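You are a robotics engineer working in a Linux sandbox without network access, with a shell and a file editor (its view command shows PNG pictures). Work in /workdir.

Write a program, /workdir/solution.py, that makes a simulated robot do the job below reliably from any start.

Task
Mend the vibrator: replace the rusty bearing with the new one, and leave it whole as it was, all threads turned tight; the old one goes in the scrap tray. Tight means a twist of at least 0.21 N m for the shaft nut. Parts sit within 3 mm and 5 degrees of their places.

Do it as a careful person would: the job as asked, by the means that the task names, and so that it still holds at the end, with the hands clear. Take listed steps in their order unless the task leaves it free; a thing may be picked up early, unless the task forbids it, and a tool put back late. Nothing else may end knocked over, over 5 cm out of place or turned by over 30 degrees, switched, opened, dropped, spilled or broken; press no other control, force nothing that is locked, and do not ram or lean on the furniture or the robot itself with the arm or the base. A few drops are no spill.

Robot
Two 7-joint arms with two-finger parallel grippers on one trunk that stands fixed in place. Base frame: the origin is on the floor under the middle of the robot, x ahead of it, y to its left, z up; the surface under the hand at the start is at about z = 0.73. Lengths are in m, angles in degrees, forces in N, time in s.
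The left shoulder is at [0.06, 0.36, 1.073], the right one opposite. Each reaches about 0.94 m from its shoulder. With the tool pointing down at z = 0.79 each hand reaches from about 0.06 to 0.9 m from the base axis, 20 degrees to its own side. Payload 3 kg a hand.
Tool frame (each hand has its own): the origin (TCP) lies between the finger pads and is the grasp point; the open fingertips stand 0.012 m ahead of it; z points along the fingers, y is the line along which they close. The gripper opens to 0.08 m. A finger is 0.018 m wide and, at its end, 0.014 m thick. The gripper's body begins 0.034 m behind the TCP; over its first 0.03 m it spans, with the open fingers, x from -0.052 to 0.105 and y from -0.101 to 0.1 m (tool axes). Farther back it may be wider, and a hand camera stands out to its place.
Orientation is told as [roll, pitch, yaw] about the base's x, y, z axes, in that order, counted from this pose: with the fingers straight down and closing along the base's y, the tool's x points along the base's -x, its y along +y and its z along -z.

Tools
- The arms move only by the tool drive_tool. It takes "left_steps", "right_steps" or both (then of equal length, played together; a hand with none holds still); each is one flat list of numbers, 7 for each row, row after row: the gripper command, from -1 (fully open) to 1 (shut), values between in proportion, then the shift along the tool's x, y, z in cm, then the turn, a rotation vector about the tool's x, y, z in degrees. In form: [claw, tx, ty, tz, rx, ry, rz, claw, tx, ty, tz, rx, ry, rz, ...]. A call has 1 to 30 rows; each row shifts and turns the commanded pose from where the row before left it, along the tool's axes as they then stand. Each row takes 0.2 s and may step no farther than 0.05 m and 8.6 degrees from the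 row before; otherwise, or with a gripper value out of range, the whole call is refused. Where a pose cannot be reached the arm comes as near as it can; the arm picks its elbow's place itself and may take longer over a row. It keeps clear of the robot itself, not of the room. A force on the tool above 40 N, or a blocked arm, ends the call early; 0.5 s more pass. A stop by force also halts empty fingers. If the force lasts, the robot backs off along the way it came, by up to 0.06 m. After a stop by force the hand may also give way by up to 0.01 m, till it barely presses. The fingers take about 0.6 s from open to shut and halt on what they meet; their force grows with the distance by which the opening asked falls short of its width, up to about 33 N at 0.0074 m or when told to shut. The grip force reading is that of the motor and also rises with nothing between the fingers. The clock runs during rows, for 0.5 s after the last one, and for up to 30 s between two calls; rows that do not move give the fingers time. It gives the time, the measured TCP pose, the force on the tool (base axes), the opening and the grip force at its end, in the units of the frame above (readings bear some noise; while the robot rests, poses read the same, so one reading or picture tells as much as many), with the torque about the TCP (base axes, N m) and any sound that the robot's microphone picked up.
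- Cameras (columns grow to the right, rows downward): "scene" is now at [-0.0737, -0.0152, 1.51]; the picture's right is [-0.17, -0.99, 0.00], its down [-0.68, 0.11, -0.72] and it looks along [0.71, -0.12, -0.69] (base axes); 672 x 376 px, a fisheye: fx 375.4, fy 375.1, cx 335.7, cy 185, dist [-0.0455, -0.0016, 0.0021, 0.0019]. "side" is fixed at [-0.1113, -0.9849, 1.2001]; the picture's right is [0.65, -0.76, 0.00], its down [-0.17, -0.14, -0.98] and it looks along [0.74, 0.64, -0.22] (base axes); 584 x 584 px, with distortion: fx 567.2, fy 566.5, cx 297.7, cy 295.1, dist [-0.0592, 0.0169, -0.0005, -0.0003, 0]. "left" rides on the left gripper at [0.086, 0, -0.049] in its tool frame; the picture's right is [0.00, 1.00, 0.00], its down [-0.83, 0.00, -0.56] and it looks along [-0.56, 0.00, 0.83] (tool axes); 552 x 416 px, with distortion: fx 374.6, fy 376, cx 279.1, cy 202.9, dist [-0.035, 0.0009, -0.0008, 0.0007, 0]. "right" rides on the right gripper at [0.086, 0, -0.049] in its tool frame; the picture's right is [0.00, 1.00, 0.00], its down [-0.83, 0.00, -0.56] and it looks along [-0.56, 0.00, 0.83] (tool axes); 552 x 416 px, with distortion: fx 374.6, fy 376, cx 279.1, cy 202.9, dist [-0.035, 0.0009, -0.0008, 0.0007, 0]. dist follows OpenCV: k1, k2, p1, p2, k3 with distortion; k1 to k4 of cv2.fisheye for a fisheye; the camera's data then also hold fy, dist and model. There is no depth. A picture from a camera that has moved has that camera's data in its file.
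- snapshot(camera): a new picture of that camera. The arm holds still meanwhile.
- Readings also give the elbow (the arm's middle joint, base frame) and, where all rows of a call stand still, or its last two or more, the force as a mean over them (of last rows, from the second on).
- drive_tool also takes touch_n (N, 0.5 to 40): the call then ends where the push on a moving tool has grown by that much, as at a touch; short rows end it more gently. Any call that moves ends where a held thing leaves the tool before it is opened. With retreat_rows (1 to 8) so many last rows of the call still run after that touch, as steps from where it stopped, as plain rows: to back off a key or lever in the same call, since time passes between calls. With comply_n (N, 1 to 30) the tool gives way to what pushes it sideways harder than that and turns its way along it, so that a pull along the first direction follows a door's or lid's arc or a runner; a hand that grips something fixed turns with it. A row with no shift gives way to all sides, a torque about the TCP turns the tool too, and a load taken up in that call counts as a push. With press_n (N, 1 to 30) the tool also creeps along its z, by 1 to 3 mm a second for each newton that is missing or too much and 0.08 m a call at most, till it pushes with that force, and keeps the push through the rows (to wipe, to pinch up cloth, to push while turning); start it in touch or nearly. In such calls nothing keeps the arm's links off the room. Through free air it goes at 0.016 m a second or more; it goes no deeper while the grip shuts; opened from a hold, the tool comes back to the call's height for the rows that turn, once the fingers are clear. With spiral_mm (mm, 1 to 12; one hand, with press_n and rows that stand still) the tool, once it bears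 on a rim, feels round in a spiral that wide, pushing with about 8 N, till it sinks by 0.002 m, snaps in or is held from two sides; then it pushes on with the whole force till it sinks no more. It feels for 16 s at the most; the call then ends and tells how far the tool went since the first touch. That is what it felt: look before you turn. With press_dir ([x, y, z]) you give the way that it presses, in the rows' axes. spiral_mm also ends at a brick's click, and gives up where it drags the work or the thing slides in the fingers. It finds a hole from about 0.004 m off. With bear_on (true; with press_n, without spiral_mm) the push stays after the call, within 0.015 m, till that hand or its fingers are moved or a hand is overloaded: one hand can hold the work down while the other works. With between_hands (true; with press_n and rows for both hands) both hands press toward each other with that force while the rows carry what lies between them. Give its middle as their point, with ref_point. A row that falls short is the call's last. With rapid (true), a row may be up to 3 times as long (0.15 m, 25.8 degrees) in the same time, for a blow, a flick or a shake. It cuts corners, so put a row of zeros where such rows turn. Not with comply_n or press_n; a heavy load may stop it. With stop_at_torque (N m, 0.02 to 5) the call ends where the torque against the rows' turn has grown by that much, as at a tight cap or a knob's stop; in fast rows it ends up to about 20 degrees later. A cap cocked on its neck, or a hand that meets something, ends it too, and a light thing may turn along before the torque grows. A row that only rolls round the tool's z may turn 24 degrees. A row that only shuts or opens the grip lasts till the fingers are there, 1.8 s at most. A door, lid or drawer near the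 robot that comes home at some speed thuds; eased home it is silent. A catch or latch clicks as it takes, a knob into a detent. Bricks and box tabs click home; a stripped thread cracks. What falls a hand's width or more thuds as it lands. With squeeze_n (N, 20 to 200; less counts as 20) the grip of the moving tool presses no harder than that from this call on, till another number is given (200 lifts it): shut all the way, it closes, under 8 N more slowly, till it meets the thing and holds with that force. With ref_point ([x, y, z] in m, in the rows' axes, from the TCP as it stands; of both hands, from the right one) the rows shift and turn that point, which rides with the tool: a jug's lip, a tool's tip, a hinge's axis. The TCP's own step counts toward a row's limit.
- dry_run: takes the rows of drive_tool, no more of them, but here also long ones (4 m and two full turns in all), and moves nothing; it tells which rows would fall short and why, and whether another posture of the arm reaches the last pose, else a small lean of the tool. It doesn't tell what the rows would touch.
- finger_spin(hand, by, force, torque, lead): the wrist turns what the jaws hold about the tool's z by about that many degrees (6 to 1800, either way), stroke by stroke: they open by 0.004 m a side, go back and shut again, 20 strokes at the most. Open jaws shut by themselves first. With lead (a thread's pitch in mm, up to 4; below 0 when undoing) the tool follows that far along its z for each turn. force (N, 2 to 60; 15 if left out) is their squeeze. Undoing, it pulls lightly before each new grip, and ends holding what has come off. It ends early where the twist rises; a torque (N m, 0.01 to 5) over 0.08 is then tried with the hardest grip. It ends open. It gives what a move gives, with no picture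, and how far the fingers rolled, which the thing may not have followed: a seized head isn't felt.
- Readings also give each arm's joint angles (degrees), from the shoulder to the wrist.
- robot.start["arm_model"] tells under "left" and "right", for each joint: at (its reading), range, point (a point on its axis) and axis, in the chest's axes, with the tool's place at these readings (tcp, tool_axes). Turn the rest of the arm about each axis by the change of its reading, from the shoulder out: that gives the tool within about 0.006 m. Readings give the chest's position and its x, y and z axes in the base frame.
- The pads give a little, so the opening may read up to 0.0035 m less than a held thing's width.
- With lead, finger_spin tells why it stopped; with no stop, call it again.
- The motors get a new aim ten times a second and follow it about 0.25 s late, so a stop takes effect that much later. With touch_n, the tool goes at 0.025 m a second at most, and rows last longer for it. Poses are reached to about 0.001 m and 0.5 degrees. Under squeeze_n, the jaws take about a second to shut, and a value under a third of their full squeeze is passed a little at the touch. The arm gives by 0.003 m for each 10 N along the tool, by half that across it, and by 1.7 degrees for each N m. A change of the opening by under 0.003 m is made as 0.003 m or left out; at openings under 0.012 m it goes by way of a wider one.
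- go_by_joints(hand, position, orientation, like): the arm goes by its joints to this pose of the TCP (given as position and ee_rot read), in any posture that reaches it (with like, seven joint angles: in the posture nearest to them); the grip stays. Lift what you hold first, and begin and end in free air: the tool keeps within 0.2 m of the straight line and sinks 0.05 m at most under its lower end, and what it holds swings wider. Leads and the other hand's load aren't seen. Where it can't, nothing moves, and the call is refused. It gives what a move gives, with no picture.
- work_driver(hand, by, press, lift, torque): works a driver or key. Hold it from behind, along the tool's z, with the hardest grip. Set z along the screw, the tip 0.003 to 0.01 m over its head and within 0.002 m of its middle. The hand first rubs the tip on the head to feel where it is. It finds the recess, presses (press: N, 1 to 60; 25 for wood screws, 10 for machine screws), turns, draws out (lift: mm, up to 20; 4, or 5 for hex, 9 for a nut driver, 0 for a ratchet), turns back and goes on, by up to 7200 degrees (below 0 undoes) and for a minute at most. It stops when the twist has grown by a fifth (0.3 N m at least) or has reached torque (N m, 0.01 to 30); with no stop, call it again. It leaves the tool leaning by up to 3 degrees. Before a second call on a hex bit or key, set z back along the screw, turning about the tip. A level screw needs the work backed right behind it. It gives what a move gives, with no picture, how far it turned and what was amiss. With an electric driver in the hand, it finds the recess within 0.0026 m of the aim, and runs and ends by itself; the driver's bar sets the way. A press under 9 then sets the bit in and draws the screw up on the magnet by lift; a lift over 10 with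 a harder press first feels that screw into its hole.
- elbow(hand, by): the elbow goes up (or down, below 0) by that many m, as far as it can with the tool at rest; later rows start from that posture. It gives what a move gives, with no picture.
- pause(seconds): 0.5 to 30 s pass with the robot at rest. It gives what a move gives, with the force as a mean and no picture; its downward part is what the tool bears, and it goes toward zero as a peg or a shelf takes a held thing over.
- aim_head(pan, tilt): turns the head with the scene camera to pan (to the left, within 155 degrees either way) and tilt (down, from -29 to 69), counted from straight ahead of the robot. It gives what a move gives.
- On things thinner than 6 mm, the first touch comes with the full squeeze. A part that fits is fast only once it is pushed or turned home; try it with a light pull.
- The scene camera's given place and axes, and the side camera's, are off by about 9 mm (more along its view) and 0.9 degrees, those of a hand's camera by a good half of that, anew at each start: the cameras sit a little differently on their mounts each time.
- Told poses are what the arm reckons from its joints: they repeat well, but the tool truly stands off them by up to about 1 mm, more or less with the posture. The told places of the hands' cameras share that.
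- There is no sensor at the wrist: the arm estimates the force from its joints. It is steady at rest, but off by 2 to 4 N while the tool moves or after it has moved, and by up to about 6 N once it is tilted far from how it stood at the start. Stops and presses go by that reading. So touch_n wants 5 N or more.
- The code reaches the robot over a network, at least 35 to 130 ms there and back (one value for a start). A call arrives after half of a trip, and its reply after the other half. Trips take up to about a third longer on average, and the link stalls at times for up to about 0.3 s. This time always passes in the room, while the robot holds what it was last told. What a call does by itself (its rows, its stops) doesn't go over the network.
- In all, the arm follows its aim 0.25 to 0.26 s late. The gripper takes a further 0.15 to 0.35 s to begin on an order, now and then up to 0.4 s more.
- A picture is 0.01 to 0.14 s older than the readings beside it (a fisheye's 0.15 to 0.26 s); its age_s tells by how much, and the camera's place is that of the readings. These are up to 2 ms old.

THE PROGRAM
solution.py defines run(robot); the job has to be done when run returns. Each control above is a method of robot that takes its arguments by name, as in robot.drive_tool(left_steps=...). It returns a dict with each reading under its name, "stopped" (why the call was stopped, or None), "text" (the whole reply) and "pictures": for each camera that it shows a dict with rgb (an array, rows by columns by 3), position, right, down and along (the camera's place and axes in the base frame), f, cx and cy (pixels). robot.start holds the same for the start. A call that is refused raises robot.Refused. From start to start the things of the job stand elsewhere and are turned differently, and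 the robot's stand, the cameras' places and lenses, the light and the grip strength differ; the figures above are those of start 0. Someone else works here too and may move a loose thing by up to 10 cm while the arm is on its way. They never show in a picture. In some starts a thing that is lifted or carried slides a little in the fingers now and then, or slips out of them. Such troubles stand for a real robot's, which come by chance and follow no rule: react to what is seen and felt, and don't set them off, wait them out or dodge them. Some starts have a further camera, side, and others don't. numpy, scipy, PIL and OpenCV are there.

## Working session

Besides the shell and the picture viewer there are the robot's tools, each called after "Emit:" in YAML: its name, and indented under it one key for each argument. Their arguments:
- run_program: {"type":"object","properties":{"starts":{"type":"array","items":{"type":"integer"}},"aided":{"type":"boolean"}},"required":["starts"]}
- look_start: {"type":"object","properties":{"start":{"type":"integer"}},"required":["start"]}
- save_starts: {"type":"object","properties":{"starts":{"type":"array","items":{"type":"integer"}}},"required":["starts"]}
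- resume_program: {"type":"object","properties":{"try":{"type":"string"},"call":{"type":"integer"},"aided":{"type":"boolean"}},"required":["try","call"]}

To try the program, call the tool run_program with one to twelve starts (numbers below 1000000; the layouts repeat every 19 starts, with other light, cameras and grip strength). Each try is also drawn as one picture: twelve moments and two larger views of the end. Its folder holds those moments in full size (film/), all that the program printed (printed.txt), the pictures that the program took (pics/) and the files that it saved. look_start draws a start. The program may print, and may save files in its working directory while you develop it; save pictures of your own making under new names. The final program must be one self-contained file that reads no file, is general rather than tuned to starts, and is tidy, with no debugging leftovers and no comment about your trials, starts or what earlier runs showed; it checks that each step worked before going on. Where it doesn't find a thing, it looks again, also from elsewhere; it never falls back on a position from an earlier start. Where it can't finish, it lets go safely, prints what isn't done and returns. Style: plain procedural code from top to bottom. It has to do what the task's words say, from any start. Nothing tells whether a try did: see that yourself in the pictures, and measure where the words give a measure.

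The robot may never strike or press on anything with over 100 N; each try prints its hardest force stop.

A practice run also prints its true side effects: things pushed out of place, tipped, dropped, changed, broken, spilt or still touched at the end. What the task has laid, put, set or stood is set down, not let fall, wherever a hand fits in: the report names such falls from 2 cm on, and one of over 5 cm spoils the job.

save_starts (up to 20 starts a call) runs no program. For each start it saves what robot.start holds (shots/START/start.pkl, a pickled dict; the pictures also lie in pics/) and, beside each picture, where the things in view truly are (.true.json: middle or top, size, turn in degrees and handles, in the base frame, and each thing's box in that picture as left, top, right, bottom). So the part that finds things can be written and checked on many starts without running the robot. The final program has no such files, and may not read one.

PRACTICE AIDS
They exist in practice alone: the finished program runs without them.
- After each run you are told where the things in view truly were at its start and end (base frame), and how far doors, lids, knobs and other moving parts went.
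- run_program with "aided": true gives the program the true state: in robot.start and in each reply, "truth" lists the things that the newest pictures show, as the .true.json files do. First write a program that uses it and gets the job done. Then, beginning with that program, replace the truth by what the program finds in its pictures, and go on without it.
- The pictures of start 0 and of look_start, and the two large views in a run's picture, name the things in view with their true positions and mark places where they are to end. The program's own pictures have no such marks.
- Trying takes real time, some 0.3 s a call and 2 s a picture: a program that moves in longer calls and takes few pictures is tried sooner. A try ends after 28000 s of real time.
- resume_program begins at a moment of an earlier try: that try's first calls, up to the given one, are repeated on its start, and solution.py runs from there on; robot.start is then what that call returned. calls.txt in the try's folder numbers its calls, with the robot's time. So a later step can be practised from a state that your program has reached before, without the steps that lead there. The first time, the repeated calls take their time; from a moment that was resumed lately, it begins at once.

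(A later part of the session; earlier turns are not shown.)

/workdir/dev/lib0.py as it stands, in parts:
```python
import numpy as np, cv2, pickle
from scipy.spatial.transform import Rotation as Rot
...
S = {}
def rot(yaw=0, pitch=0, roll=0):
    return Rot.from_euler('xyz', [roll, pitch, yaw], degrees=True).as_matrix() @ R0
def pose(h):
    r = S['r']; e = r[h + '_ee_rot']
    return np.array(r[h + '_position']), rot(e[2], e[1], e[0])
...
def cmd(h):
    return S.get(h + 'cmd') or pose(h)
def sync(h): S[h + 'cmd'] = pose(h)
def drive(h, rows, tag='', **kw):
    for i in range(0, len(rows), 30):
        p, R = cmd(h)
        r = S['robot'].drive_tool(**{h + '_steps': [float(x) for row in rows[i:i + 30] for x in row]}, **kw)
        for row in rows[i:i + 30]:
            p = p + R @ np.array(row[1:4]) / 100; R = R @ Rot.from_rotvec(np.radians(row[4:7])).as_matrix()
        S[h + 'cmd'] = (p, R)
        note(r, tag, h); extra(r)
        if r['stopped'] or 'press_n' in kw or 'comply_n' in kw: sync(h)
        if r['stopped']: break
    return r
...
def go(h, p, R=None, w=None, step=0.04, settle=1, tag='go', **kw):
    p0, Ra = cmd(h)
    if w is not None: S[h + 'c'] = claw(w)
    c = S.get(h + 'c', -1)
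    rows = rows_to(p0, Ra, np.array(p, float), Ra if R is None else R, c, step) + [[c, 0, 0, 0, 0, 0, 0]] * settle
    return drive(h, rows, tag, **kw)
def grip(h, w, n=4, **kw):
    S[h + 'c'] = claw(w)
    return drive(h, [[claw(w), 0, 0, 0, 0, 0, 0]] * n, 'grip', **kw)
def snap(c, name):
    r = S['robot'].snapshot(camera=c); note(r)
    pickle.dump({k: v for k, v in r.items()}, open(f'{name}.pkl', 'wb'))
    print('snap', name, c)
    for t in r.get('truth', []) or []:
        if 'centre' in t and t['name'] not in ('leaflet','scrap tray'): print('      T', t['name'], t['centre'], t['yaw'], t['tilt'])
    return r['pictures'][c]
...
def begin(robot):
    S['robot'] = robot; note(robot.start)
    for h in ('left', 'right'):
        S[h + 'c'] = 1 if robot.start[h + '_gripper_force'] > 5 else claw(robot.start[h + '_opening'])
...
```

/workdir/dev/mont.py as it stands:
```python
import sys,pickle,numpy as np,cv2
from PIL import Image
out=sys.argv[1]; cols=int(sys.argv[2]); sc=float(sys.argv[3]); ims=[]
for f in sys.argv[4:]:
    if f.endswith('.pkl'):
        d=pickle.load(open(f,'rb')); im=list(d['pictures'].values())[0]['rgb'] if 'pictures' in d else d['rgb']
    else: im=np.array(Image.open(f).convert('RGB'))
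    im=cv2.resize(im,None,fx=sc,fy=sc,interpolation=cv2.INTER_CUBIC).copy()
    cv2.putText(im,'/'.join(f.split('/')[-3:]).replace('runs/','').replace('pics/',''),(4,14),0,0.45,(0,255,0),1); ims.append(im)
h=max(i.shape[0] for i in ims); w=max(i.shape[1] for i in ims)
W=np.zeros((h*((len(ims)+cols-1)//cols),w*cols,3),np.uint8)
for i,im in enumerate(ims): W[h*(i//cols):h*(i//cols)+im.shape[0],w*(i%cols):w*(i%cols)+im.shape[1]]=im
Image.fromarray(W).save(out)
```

View /tmp/a.png

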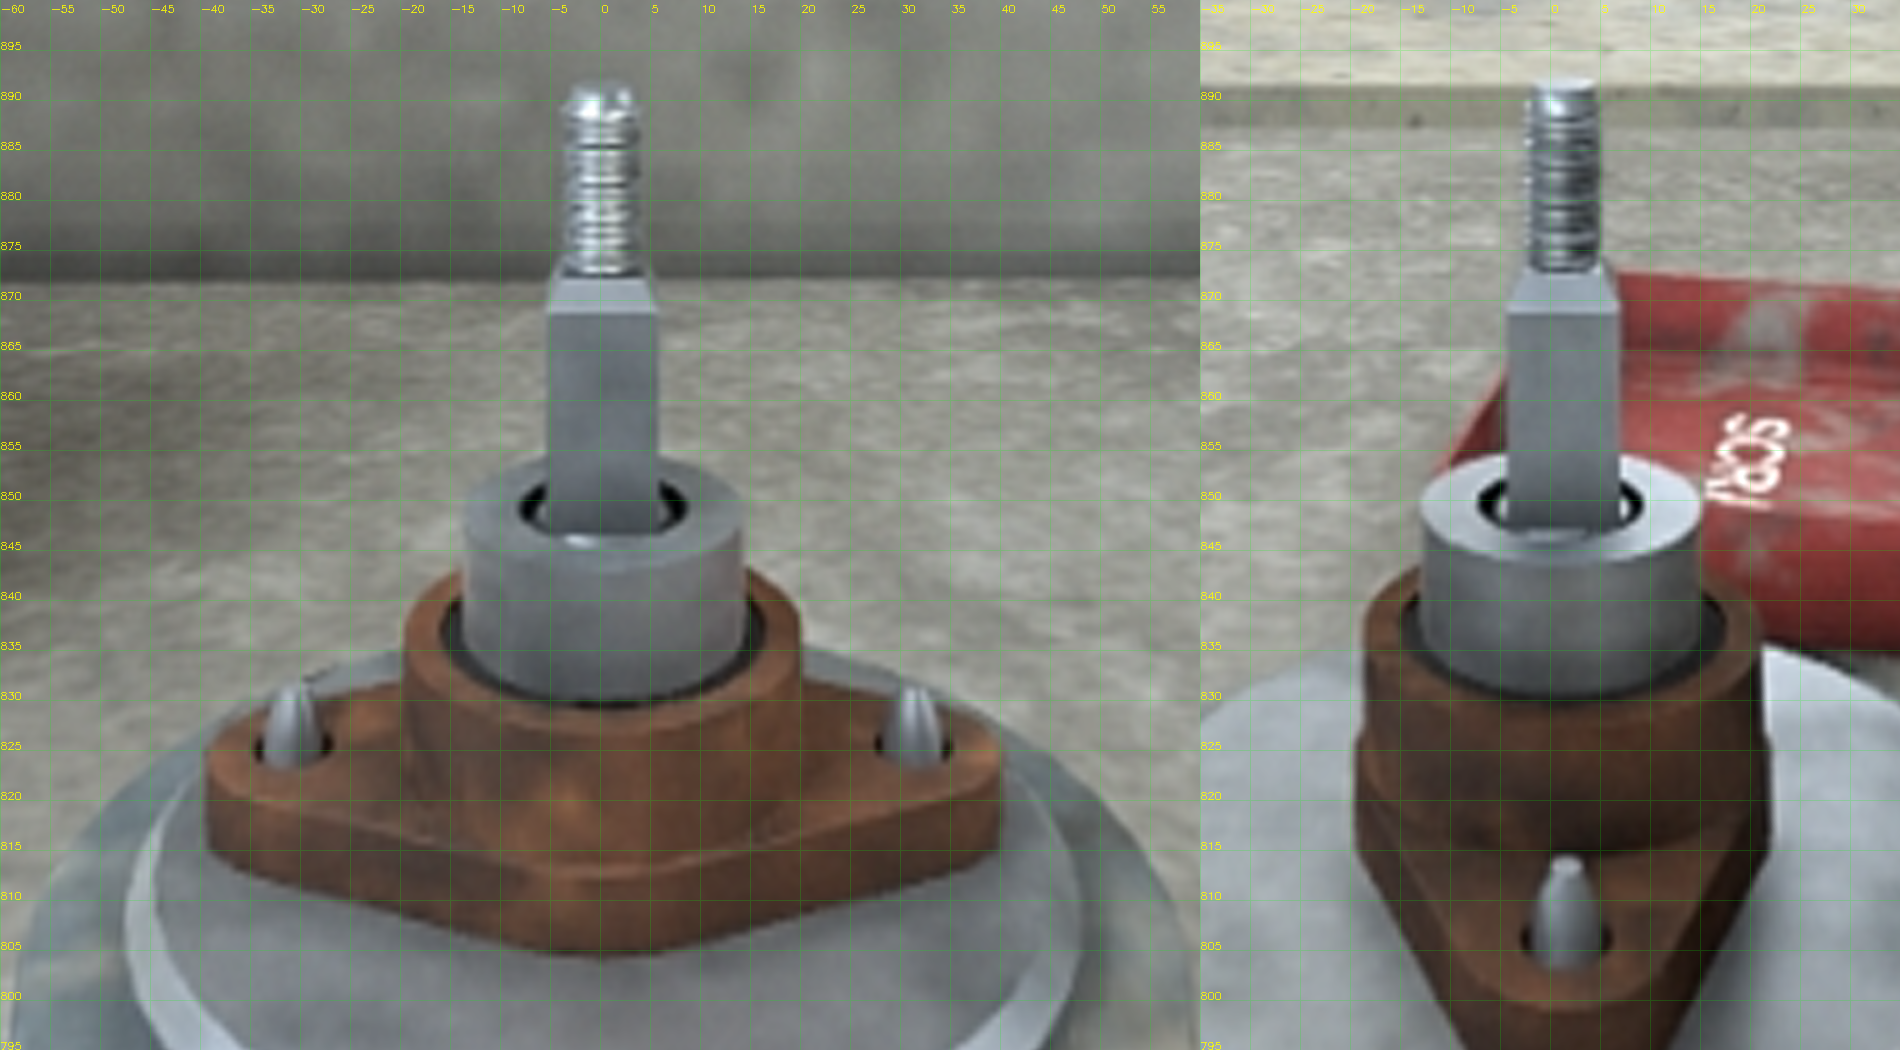

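View /tmp/b.png

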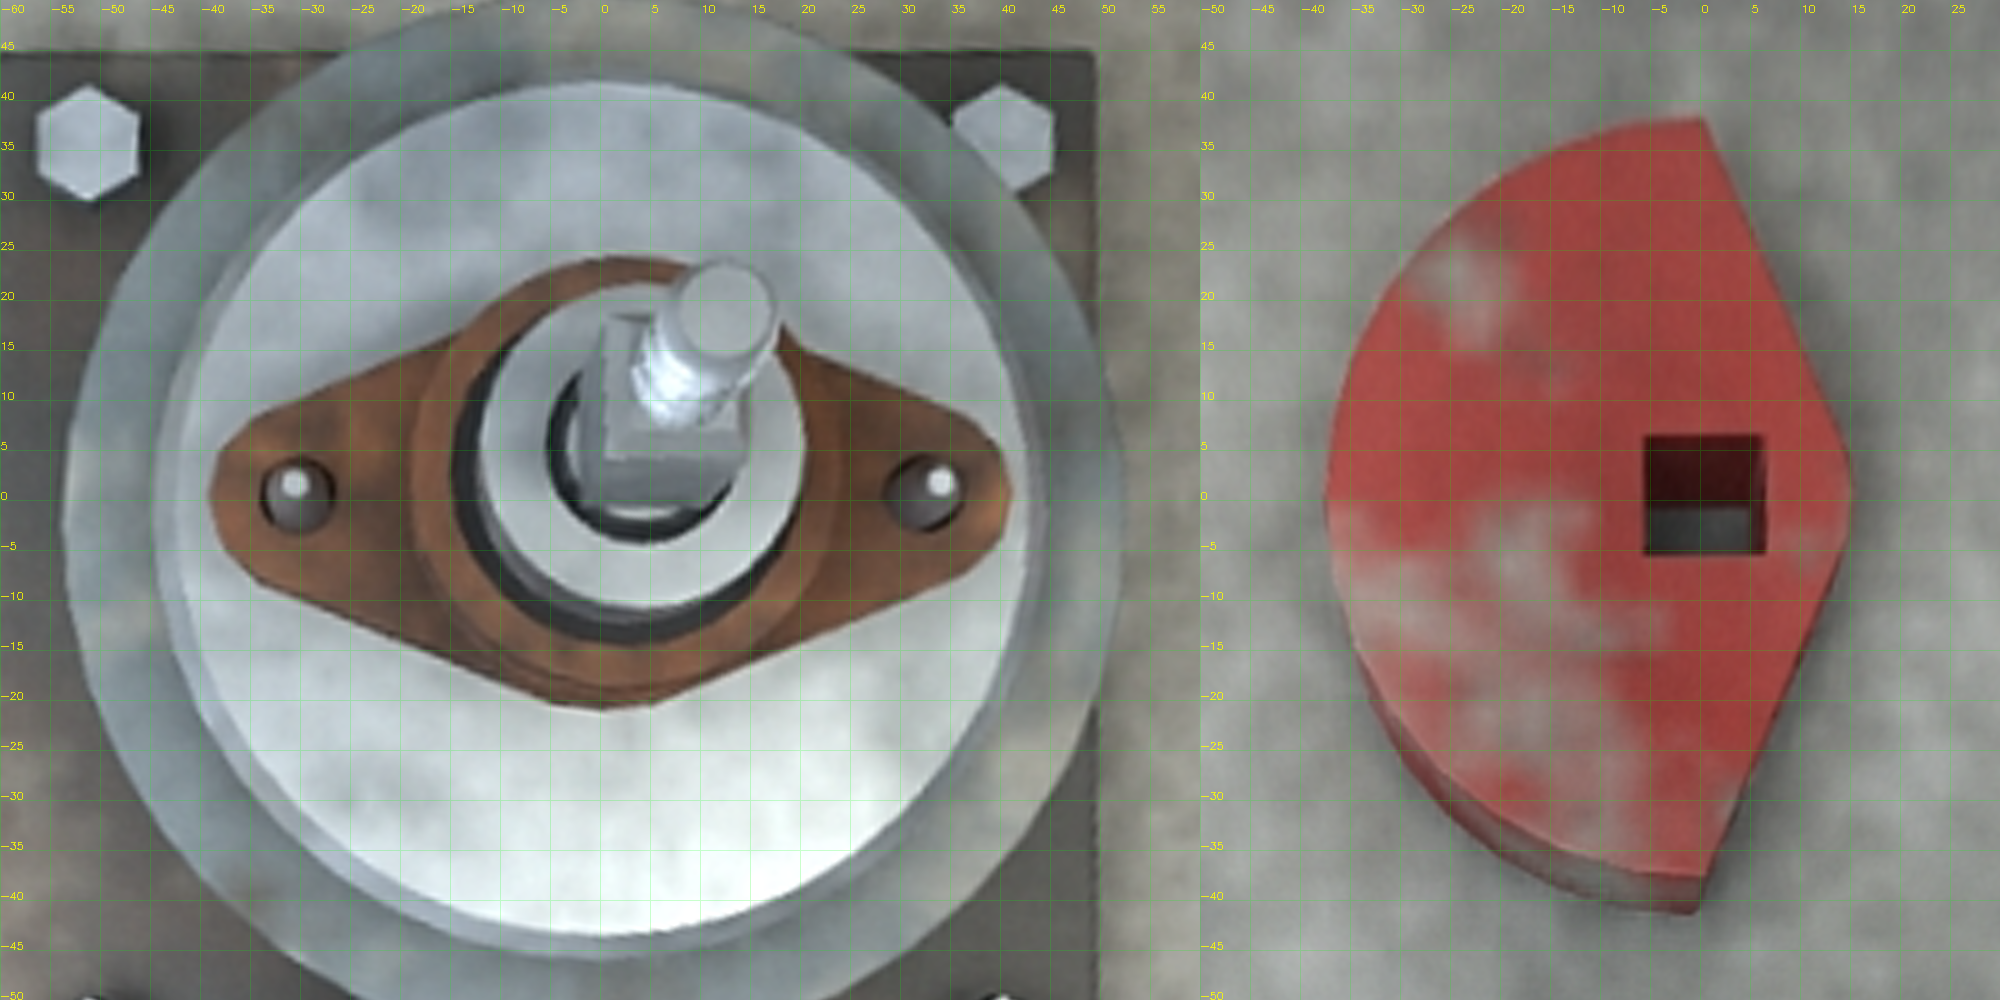

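```bash
cd /workdir/dev; grep -n snapshot ../runs/004_start0/calls.txt | tail -12; python - <<'E'
s=open('lib0.py').read()
s=s.replace('''        for row in rows[i:i + 30]:
            p = p + R''','''        m = re.search(r'stopped in row (\\d+)', r['stopped'] or '')
        online = m and 'lies on the row' in r['stopped']
        for k, row in enumerate(rows[i:i + 30]):
            if online and k + 1 == int(m.group(1)):
                d = R @ np.array(row[1:4]) / 100; n = np.linalg.norm(d)
                if n > 0: p = p + d / n * ((np.array(r[h + '_position']) - p) @ d / n)
                break
            p = p + R''')
s=s.replace("if r['stopped'] or 'press_n' in kw or 'comply_n' in kw: sync(h)","if (r['stopped'] and not online) or 'press_n' in kw or 'comply_n' in kw or 'out of reach' in r['text']: sync(h)")
s=s.replace("import numpy as np, cv2, pickle","import numpy as np, cv2, pickle, re")
s+='''
def fine(h, p, R, tol=0.0003, n=3):
    p = np.array(p, float); go(h, p, R)
    for i in range(n):
        q, Q = pose(h); e = p - q; a = Rot.from_matrix(Q.T @ R).as_rotvec()
        if np.linalg.norm(e) < tol and np.degrees(np.linalg.norm(a)) < 0.3: break
        drive(h, [[S[h + 'c'], *(Q.T @ e * 100), *np.degrees(a)], [S[h + 'c'], 0, 0, 0, 0, 0, 0]], 'fine')
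        S[h + 'cmd'] = (p, R)
def down(h, z, n=6, step=0.003):
    p, R = cmd(h)
    return go(h, [p[0], p[1], z], step=step, touch_n=n, tag='down')
def up(h, z, step=0.04):
    p, R = cmd(h)
    return go(h, [p[0], p[1], z], step=step, tag='up')
'''
open('lib0.py','w').write(s)
E
cat > e4.py <<'E'
def run(robot):
    begin(robot)
    c = np.array([0.73, -0.15]); h = 'right'; T = rot(125, 42)
    go(h, [*c, 0.96], rot(0), w=0.055)
    go(h, [*c, 0.96], rot(125))
    fine(h, [*c, 0.93], T); snap(h, 't0')
    fine(h, [*c, 0.89], T); snap(h, 't1')
    down(h, 0.84); snap(h, 't2')
    p, _ = pose(h); up(h, max(p[2] + 0.001, 0.853))
    grip(h, 0); snap(h, 't3')
    up(h, 0.915, 0.004); snap(h, 't4')
    go(h, [0.5, -0.12, 0.92]); up(h, 0.76); down(h, 0.735); snap(h, 't5'); grip(h, 0.055); up(h, 0.80); snap(h, 't6'); up(h, 0.92)
    go(h, [*c, 0.93], w=0.06); fine(h, [*c, 0.89], T)
    down(h, 0.82); snap(h, 'u0')
    p, _ = pose(h); up(h, max(p[2] + 0.001, 0.841))
    grip(h, 0); snap(h, 'u1')
    up(h, 0.86, 0.002); up(h, 0.925, 0.004); snap(h, 'u2')
    go(h, [0.6, -0.02, 0.925]); up(h, 0.77); down(h, 0.735); grip(h, 0.06); up(h, 0.80); snap(h, 'u3'); up(h, 0.93)
    fine(h, [*c, 0.93], T); snap(h, 'u4')
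    # new bearing
    b = [0.436, -0.072]
    go(h, [*b, 0.93], rot(125)); go(h, [*b, 0.85], rot(-19), w=0.07); snap(h, 'b0')
    fine(h, [*b, 0.78], rot(-19)); snap(h, 'b1'); down(h, 0.7455); grip(h, 0); snap(h, 'b2'); up(h, 0.80)
    go(h, [0.45, 0.05, 0.80], rot(90)); down(h, 0.735); grip(h, 0.06); up(h, 0.85)
    go(h, [0.45, 0.05, 0.85], T); snap(h, 'b3'); fine(h, [0.45, 0.05, 0.79], T); snap(h, 'b4'); down(h, 0.755); grip(h, 0); snap(h, 'b5')
    up(h, 0.93); fine(h, [*c, 0.93], T); snap(h, 'b6'); fine(h, [*c, 0.92], T)
    down(h, 0.83); snap(h, 'b7')
E
cat lib0.py e4.py > ../solution.py
```

```text
63:63 263.8 s snapshot
68:68 275.4 s snapshot
71:71 281.1 s snapshot
77:77 291.0 s snapshot
82:82 301.1 s snapshot
85:85 303.6 s snapshot
87:87 305.5 s snapshot
89:89 308.8 s snapshot
91:91 312.4 s snapshot
96:96 320.4 s snapshot
98:98 322.4 s snapshot
100:100 324.5 s snapshot
```

Emit:
resume_program:
  try: "004_start0"
  call: 83
  aided: true

```text
start 0: the program ran to its end; ended at 434 s after 90 calls; force stops 0; side effects: vb bearing is still touched; picture: runs/005_start0/film.png
truly, at the start (base frame, m): new bearing middle [0.436, -0.072, 0.74], turned -19.0 degrees; weight cover middle [0.73, -0.15, 0.867], turned -90.0 degrees; scrap tray top [0.778, 0.143, 0.734], turned -102.0 degrees
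truly, at the end (base frame, m): new bearing middle [0.73, -0.151, 0.827], turned 89.0 degrees; spacer collar middle [0.499, -0.121, 0.736], turned -88.0 degrees; half-moon weight middle [0.399, -0.25, 0.736], turned -90.0 degrees; half-moon weight middle [0.501, -0.251, 0.736], turned -90.0 degrees; shaft nut middle [0.6, -0.301, 0.738], turned 88.0 degrees; weight cover middle [0.5, -0.449, 0.786], turned -90.0 degrees; rusty bearing middle [0.601, -0.021, 0.74], turned -90.0 degrees; scrap tray top [0.778, 0.143, 0.734], turned -102.0 degrees; scrap tray middle [0.778, 0.143, 0.745], turned -102.0 degrees; leaflet middle [0.928, -0.526, 0.863], turned -94.0 degrees
, -0.25, 0.736] -90.0 0
      T half-moon weight [0.501, -0.251, 0.736] -90.0 0
      T shaft nut [0.6, -0.301, 0.738] 88.0 0
      T weight cover [0.5, -0.449, 0.786] -90.0 0
      T rusty bearing [0.601, -0.021, 0.74] -90.0 0
[417.2] up right p=[0.4496, 0.0503, 0.9285] e=[0.1, 42.2, 125.3] F=[-2.0, -1.4, -5.4] M=[-0.18, -0.15, 0.3] o=0.0393 g=33.1 stop=None
[419.9] go right p=[0.7302, -0.1495, 0.9295] e=[0.1, 42.2, 125.3] F=[-2.6, -1.7, -3.8] M=[-0.15, -0.35, 0.13] o=0.0393 g=32.8 stop=None
[420.9] fine right p=[0.7302, -0.1494, 0.9304] e=[0.1, 42.2, 125.2] F=[-2.4, -1.7, -4.0] M=[-0.13, -0.35, 0.08] o=0.0393 g=32.9 stop=None
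[421.9] fine right p=[0.7301, -0.1504, 0.9297] e=[-0.4, 41.9, 124.4] F=[-2.3, -1.2, -3.2] M=[-0.1, -0.3, 0.15] o=0.0393 g=33.0 stop=None
[422.9] fine right p=[0.7292, -0.1493, 0.9304] e=[0.2, 41.9, 125.2] F=[-0.1, -1.4, -4.5] M=[-0.22, -0.25, 0.03] o=0.0393 g=32.7 stop=None
snap b6 right
      T new bearing [0.729, -0.149, 0.916] 89.0 1
      T spacer collar [0.499, -0.121, 0.736] -88.0 0
      T half-moon weight [0.399, -0.25, 0.736] -90.0 0
      T half-moon weight [0.501, -0.251, 0.736] -90.0 0
      T shaft nut [0.6, -0.301, 0.738] 88.0 0
      T weight cover [0.5, -0.449, 0.786] -90.0 0
      T rusty bearing [0.601, -0.021, 0.74] -90.0 0
[424.0] go right p=[0.7296, -0.1495, 0.9204] e=[0.2, 41.9, 125.2] F=[0.1, -0.5, -2.5] M=[-0.1, -0.02, 0.09] o=0.0393 g=33.1 stop=None
[425.0] fine right p=[0.7297, -0.1497, 0.92] e=[0.2, 41.9, 125.2] F=[0.1, -0.5, -2.9] M=[-0.08, -0.05, 0.11] o=0.0393 g=32.9 stop=None
[426.0] fine right p=[0.7297, -0.1498, 0.9204] e=[-0.3, 42.2, 124.9] F=[0.0, -0.6, -3.2] M=[-0.12, -0.07, 0.11] o=0.0393 g=32.9 stop=None
[427.0] fine right p=[0.7308, -0.1502, 0.9197] e=[0.3, 41.9, 125.3] F=[-0.8, -1.4, -3.2] M=[0.01, -0.09, 0.14] o=0.0393 g=33.2 stop=None
[433.5] down right p=[0.7307, -0.1511, 0.8411] e=[0.2, 41.9, 125.2] F=[-2.2, -1.4, -3.4] M=[0.06, -0.19, 0.4] o=0.0393 g=33.2 stop=stopped in row 30 (right hand): the force on the tool changed by as much as was asked; the commanded pose now lies on the row's line, as far along as the tool got
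snap b7 right
      T new bearing [0.73, -0.151, 0.827] 89.0 0
      T spacer collar [0.499, -0.121, 0.736] -88.0 0
      T half-moon weight [0.399, -0.25, 0.736] -90.0 0
      T half-moon weight [0.501, -0.251, 0.736] -90.0 0
      T shaft nut [0.6, -0.301, 0.738] 88.0 0
      T weight cover [0.5, -0.449, 0.786] -90.0 0
      T rusty bearing [0.601, -0.021, 0.74] -90.0 0
```

```bash
cd /workdir; cat runs/005_start0/printed.txt | cut -c1-150 | grep -v ' T '; cd runs/005_start0;  python ../../dev/mont.py /tmp/a.png 4 0.9 t?.pkl u?.pkl; python ../../dev/mont.py /tmp/b.png 4 0.9 b?.pkl
```

```text
[303.5] go right p=[0.7301, -0.1502, 0.9595] e=[0.4, 0.2, 0.0] F=[-1.7, 0.3, -0.9] M=[0.03, -0.26, 0.0] o=0.0545 g=0.1 stop=None
[307.5] go right p=[0.7301, -0.1502, 0.9592] e=[0.0, -0.3, 125.0] F=[-1.5, -1.4, -0.1] M=[0.12, -0.19, 0.06] o=0.0545 g=0.0 stop=None
[309.5] go right p=[0.7295, -0.1502, 0.9297] e=[-0.1, 41.7, 124.9] F=[-1.6, -2.5, -1.0] M=[0.15, -0.19, 0.13] o=0.0545 g=0.1 stop=None
[310.5] fine right p=[0.7306, -0.1505, 0.9299] e=[0.0, 41.7, 124.9] F=[-2.1, -3.0, -1.9] M=[0.08, -0.23, 0.15] o=0.0545 g=0.0 stop=None
[311.4] fine right p=[0.7299, -0.1493, 0.9301] e=[-0.1, 42.4, 124.9] F=[-1.6, -1.7, -1.8] M=[0.04, -0.15, 0.14] o=0.0545 g=0.1 stop=None
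[312.4] fine right p=[0.7298, -0.1505, 0.9299] e=[0.4, 42.0, 125.2] F=[-1.6, -1.0, -2.2] M=[-0.1, -0.2, 0.16] o=0.0545 g=0.1 stop=None
snap t0 right
[313.7] go right p=[0.7298, -0.1504, 0.8896] e=[0.4, 42.0, 125.2] F=[-1.3, -2.1, -1.8] M=[0.04, -0.19, 0.15] o=0.0545 g=0.0 stop=None
[314.8] fine right p=[0.73, -0.1495, 0.8905] e=[-0.6, 42.0, 124.5] F=[-1.4, -1.2, -2.8] M=[-0.11, -0.28, 0.08] o=0.0545 g=0.1 stop=None
[315.8] fine right p=[0.7301, -0.1504, 0.8894] e=[0.5, 42.0, 125.7] F=[-1.8, -2.5, -2.1] M=[0.15, -0.24, 0.24] o=0.0545 g=0.1 stop=None
[316.8] fine right p=[0.7301, -0.1502, 0.8905] e=[0.0, 41.7, 124.9] F=[-1.7, -1.5, -3.0] M=[0.01, -0.21, 0.13] o=0.0545 g=0.1 stop=None
snap t1 right
[321.0] down right p=[0.7302, -0.1498, 0.8392] e=[0.0, 41.7, 124.9] F=[-1.9, -0.7, -1.4] M=[0.04, -0.03, 0.14] o=0.0545 g=0.1 stop=None
snap t2 right
[322.1] up right p=[0.7302, -0.1499, 0.8525] e=[0.0, 41.7, 124.9] F=[-0.6, -1.2, -2.6] M=[0.09, -0.01, 0.05] o=0.0545 g=0.1 stop=None
[323.9] grip right p=[0.73, -0.1496, 0.8528] e=[-0.4, 41.9, 124.7] F=[-0.8, -1.8, -2.4] M=[0.14, -0.08, 0.09] o=0.0267 g=32.6 stop=None
snap t3 right
[328.0] up right p=[0.7299, -0.1496, 0.9153] e=[-0.4, 41.9, 124.6] F=[-0.6, -2.2, -2.2] M=[0.14, 0.01, 0.08] o=0.0267 g=32.7 stop=None
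snap t4 right
[330.1] go right p=[0.5, -0.1191, 0.9204] e=[-0.4, 42.0, 124.7] F=[-0.8, -2.2, -3.2] M=[-0.05, -0.07, 0.15] o=0.0267 g=32.8 stop=None
[331.9] up right p=[0.4997, -0.1189, 0.7595] e=[-0.4, 41.9, 124.7] F=[-2.1, 0.3, -2.4] M=[-0.11, 0.03, 0.15] o=0.0267 g=33.0 stop=None
[333.5] down right p=[0.5005, -0.1187, 0.7512] e=[-0.4, 41.9, 124.6] F=[-2.2, -3.0, 0.6] M=[0.29, -0.02, 0.18] o=0.0267 g=33.1 stop=stopped in row 5 (
snap t5 right
[335.4] grip right p=[0.5005, -0.1186, 0.7512] e=[-0.4, 41.8, 124.7] F=[-2.1, -2.8, 0.3] M=[0.25, -0.04, 0.16] o=0.0545 g=0.0 stop=None
[336.5] up right p=[0.5001, -0.1193, 0.8005] e=[-0.4, 41.8, 124.7] F=[-1.7, -2.5, -2.5] M=[0.06, -0.21, 0.21] o=0.0545 g=0.1 stop=None
snap t6 right
[338.2] up right p=[0.4999, -0.1193, 0.9201] e=[-0.4, 41.8, 124.6] F=[-1.8, -1.4, -1.3] M=[0.0, -0.16, 0.29] o=0.0545 g=0.1 stop=None
[340.2] go right p=[0.7303, -0.1503, 0.9301] e=[-0.3, 41.8, 124.7] F=[-0.5, -3.3, -2.3] M=[0.2, -0.1, 0.3] o=0.0596 g=0.0 stop=None
[341.4] go right p=[0.73, -0.1499, 0.8904] e=[-0.4, 41.8, 124.7] F=[-2.8, -3.3, -0.6] M=[0.11, -0.13, 0.3] o=0.0596 g=0.1 stop=None
[342.4] fine right p=[0.7299, -0.15, 0.8895] e=[0.1, 42.2, 125.0] F=[-1.7, -3.0, 0.4] M=[0.17, -0.02, 0.21] o=0.0596 g=0.0 stop=None
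[343.4] fine right p=[0.7299, -0.1502, 0.8907] e=[0.1, 42.2, 125.0] F=[-1.8, -2.5, -0.4] M=[0.08, -0.06, 0.15] o=0.0596 g=0.1 stop=None
[344.4] fine right p=[0.7296, -0.1498, 0.8903] e=[0.1, 41.7, 125.1] F=[-0.9, -2.8, -1.4] M=[0.0, -0.06, 0.1] o=0.0596 g=0.0 stop=None
[349.3] down right p=[0.7301, -0.1492, 0.8323] e=[0.1, 41.7, 125.0] F=[-0.5, -1.5, 0.1] M=[0.06, -0.28, 0.15] o=0.0596 g=0.0 stop=stopped in row 22 (r
snap u0 right
[350.4] up right p=[0.7299, -0.1492, 0.8408] e=[0.2, 41.7, 125.1] F=[-1.9, -0.9, -2.1] M=[-0.02, -0.37, 0.2] o=0.0596 g=0.1 stop=None
[352.2] grip right p=[0.7299, -0.1492, 0.8408] e=[0.1, 41.7, 125.0] F=[-1.9, -0.5, -2.1] M=[-0.02, -0.43, 0.23] o=0.0396 g=33.3 stop=None
snap u1 right
[355.1] up right p=[0.7303, -0.1498, 0.8599] e=[0.1, 41.7, 125.0] F=[-3.4, -1.9, -5.2] M=[-0.02, -0.34, 0.18] o=0.0396 g=33.0 stop=None
[359.3] up right p=[0.7304, -0.1509, 0.925] e=[0.1, 41.7, 125.0] F=[-1.5, -1.3, -2.3] M=[0.06, -0.11, 0.15] o=0.0396 g=33.1 stop=None
snap u2 right
[361.2] go right p=[0.5999, -0.0208, 0.9255] e=[0.1, 41.7, 125.0] F=[-1.0, -2.7, -4.2] M=[0.11, -0.1, 0.37] o=0.0396 g=33.0 stop=None
[362.8] up right p=[0.6006, -0.0213, 0.7707] e=[0.1, 41.7, 125.0] F=[-1.4, -2.6, -4.5] M=[-0.05, -0.07, 0.27] o=0.0396 g=33.1 stop=None
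[364.9] down right p=[0.6005, -0.0203, 0.7538] e=[0.2, 41.7, 125.1] F=[-1.1, -2.2, -0.9] M=[0.16, -0.12, 0.41] o=0.0396 g=33.0 stop=stopped in row 8 (
[366.7] grip right p=[0.6004, -0.0203, 0.7538] e=[0.2, 41.7, 125.1] F=[-1.4, -2.1, -0.9] M=[0.15, -0.17, 0.39] o=0.0605 g=0.0 stop=None
[368.0] up right p=[0.6003, -0.0206, 0.8002] e=[0.2, 41.7, 125.1] F=[-3.2, -1.9, -0.9] M=[0.2, -0.13, 0.3] o=0.0605 g=0.0 stop=None
snap u3 right
[369.7] up right p=[0.6004, -0.0204, 0.9305] e=[0.2, 41.7, 125.1] F=[-1.3, -1.4, -3.0] M=[0.01, -0.26, 0.16] o=0.0605 g=0.1 stop=None
[371.6] go right p=[0.7309, -0.151, 0.9293] e=[0.2, 41.7, 125.1] F=[0.0, -0.4, -2.4] M=[0.03, 0.06, 0.05] o=0.0605 g=0.1 stop=None
[372.6] fine right p=[0.7299, -0.1495, 0.9303] e=[-0.3, 42.1, 124.8] F=[0.3, -0.9, -2.1] M=[0.06, 0.06, 0.08] o=0.0605 g=0.1 stop=None
[373.6] fine right p=[0.7299, -0.1497, 0.9303] e=[0.2, 41.7, 125.1] F=[0.3, -1.1, -2.3] M=[0.09, 0.06, 0.08] o=0.0605 g=0.0 stop=None
[374.6] fine right p=[0.7299, -0.1499, 0.9297] e=[-0.3, 42.1, 124.8] F=[-0.2, -1.7, -1.7] M=[0.21, 0.02, 0.2] o=0.0605 g=0.2 stop=None
snap u4 right
[377.1] go right p=[0.4358, -0.073, 0.9285] e=[-0.1, 0.2, 125.3] F=[1.1, -0.9, -0.5] M=[0.13, -0.04, -0.07] o=0.0605 g=0.0 stop=None
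[381.7] go right p=[0.4355, -0.0727, 0.8482] e=[-0.2, -0.4, -19.1] F=[0.7, -0.1, -0.9] M=[-0.03, 0.04, 0.14] o=0.0706 g=0.1 stop=None
snap b0 right
[383.0] go right p=[0.4364, -0.0729, 0.7788] e=[-0.2, -0.4, -19.1] F=[-0.9, 1.3, -0.4] M=[-0.19, -0.04, 0.12] o=0.0706 g=0.0 stop=None
[383.9] fine right p=[0.4352, -0.0718, 0.7799] e=[0.2, 0.1, -19.1] F=[0.2, 0.2, -0.8] M=[-0.05, 0.08, 0.23] o=0.0706 g=0.1 stop=None
[384.9] fine right p=[0.4363, -0.0726, 0.7796] e=[-0.1, 0.1, -18.8] F=[1.0, -0.5, -0.5] M=[-0.02, 0.11, 0.17] o=0.0706 g=0.0 stop=None
[385.9] fine right p=[0.4366, -0.0714, 0.7808] e=[-0.1, 0.1, -18.8] F=[0.4, -0.6, -0.7] M=[0.02, 0.04, 0.16] o=0.0706 g=0.0 stop=None
snap b1 right
[389.2] down right p=[0.4361, -0.0716, 0.745] e=[-0.1, 0.1, -18.8] F=[-0.8, -1.0, -0.4] M=[0.15, -0.09, 0.06] o=0.0706 g=0.0 stop=None
[391.1] grip right p=[0.436, -0.0717, 0.7451] e=[-0.1, 0.1, -18.8] F=[-0.5, -0.6, -0.6] M=[0.1, -0.09, 0.06] o=0.0412 g=32.9 stop=None
snap b2 right
[392.3] up right p=[0.4361, -0.0717, 0.8001] e=[-0.1, 0.1, -18.8] F=[0.2, -1.2, -3.2] M=[0.2, -0.04, -0.01] o=0.0409 g=32.6 stop=None
[395.9] go right p=[0.4502, 0.0507, 0.8003] e=[0.1, -0.2, 89.9] F=[0.3, -0.3, -2.8] M=[0.03, 0.01, 0.0] o=0.0409 g=32.6 stop=None
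[400.5] down right p=[0.4506, 0.0503, 0.7453] e=[0.1, -0.2, 89.9] F=[-0.8, 0.0, -2.0] M=[-0.04, -0.06, 0.12] o=0.0412 g=32.4 stop=stopped in row 20 (r
[402.3] grip right p=[0.4506, 0.0504, 0.7454] e=[0.1, -0.2, 89.9] F=[-0.9, -0.1, -0.3] M=[-0.03, -0.07, 0.1] o=0.0603 g=0.0 stop=None
[403.7] up right p=[0.4502, 0.0503, 0.8493] e=[0.1, -0.2, 89.9] F=[0.0, -0.6, -0.9] M=[0.1, -0.05, 0.01] o=0.0603 g=0.0 stop=None
[405.9] go right p=[0.4506, 0.0514, 0.8504] e=[-0.2, 42.1, 124.9] F=[-2.2, -1.6, -2.0] M=[-0.01, -0.34, 0.19] o=0.0603 g=0.0 stop=None
snap b3 right
[407.2] go right p=[0.4497, 0.05, 0.7896] e=[-0.2, 42.1, 124.8] F=[-1.5, -0.5, -2.5] M=[-0.17, -0.2, 0.26] o=0.0603 g=0.1 stop=None
[408.2] fine right p=[0.4499, 0.0503, 0.7904] e=[-0.2, 42.0, 124.9] F=[-1.4, -0.2, -2.9] M=[-0.18, -0.15, 0.2] o=0.0603 g=0.0 stop=None
[409.2] fine right p=[0.4501, 0.0502, 0.7904] e=[0.3, 41.7, 125.2] F=[-1.6, -0.4, -1.8] M=[-0.05, -0.09, 0.21] o=0.0603 g=0.0 stop=None
[410.2] fine right p=[0.4499, 0.0506, 0.7891] e=[0.3, 42.4, 125.2] F=[-1.2, -1.6, -1.9] M=[0.1, -0.13, 0.3] o=0.0603 g=0.0 stop=None
snap b4 right
[413.5] down right p=[0.4505, 0.0501, 0.7539] e=[0.3, 42.4, 125.2] F=[-2.5, -1.8, -1.8] M=[0.03, -0.19, 0.28] o=0.0603 g=0.0 stop=None
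[415.3] grip right p=[0.4505, 0.05, 0.754] e=[0.2, 42.4, 125.1] F=[-2.7, -2.0, -1.3] M=[0.08, -0.19, 0.29] o=0.0393 g=32.9 stop=None
snap b5 right
[417.2] up right p=[0.4496, 0.0503, 0.9285] e=[0.1, 42.2, 125.3] F=[-2.0, -1.4, -5.4] M=[-0.18, -0.15, 0.3] o=0.0393 g=33.1 stop=None
[419.9] go right p=[0.7302, -0.1495, 0.9295] e=[0.1, 42.2, 125.3] F=[-2.6, -1.7, -3.8] M=[-0.15, -0.35, 0.13] o=0.0393 g=32.8 stop=None
[420.9] fine right p=[0.7302, -0.1494, 0.9304] e=[0.1, 42.2, 125.2] F=[-2.4, -1.7, -4.0] M=[-0.13, -0.35, 0.08] o=0.0393 g=32.9 stop=None
[421.9] fine right p=[0.7301, -0.1504, 0.9297] e=[-0.4, 41.9, 124.4] F=[-2.3, -1.2, -3.2] M=[-0.1, -0.3, 0.15] o=0.0393 g=33.0 stop=None
[422.9] fine right p=[0.7292, -0.1493, 0.9304] e=[0.2, 41.9, 125.2] F=[-0.1, -1.4, -4.5] M=[-0.22, -0.25, 0.03] o=0.0393 g=32.7 stop=None
snap b6 right
[424.0] go right p=[0.7296, -0.1495, 0.9204] e=[0.2, 41.9, 125.2] F=[0.1, -0.5, -2.5] M=[-0.1, -0.02, 0.09] o=0.0393 g=33.1 stop=None
[425.0] fine right p=[0.7297, -0.1497, 0.92] e=[0.2, 41.9, 125.2] F=[0.1, -0.5, -2.9] M=[-0.08, -0.05, 0.11] o=0.0393 g=32.9 stop=None
[426.0] fine right p=[0.7297, -0.1498, 0.9204] e=[-0.3, 42.2, 124.9] F=[0.0, -0.6, -3.2] M=[-0.12, -0.07, 0.11] o=0.0393 g=32.9 stop=None
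[427.0] fine right p=[0.7308, -0.1502, 0.9197] e=[0.3, 41.9, 125.3] F=[-0.8, -1.4, -3.2] M=[0.01, -0.09, 0.14] o=0.0393 g=33.2 stop=None
[433.5] down right p=[0.7307, -0.1511, 0.8411] e=[0.2, 41.9, 125.2] F=[-2.2, -1.4, -3.4] M=[0.06, -0.19, 0.4] o=0.0393 g=33.2 stop=stopped in row 30 (
snap b7 right
```

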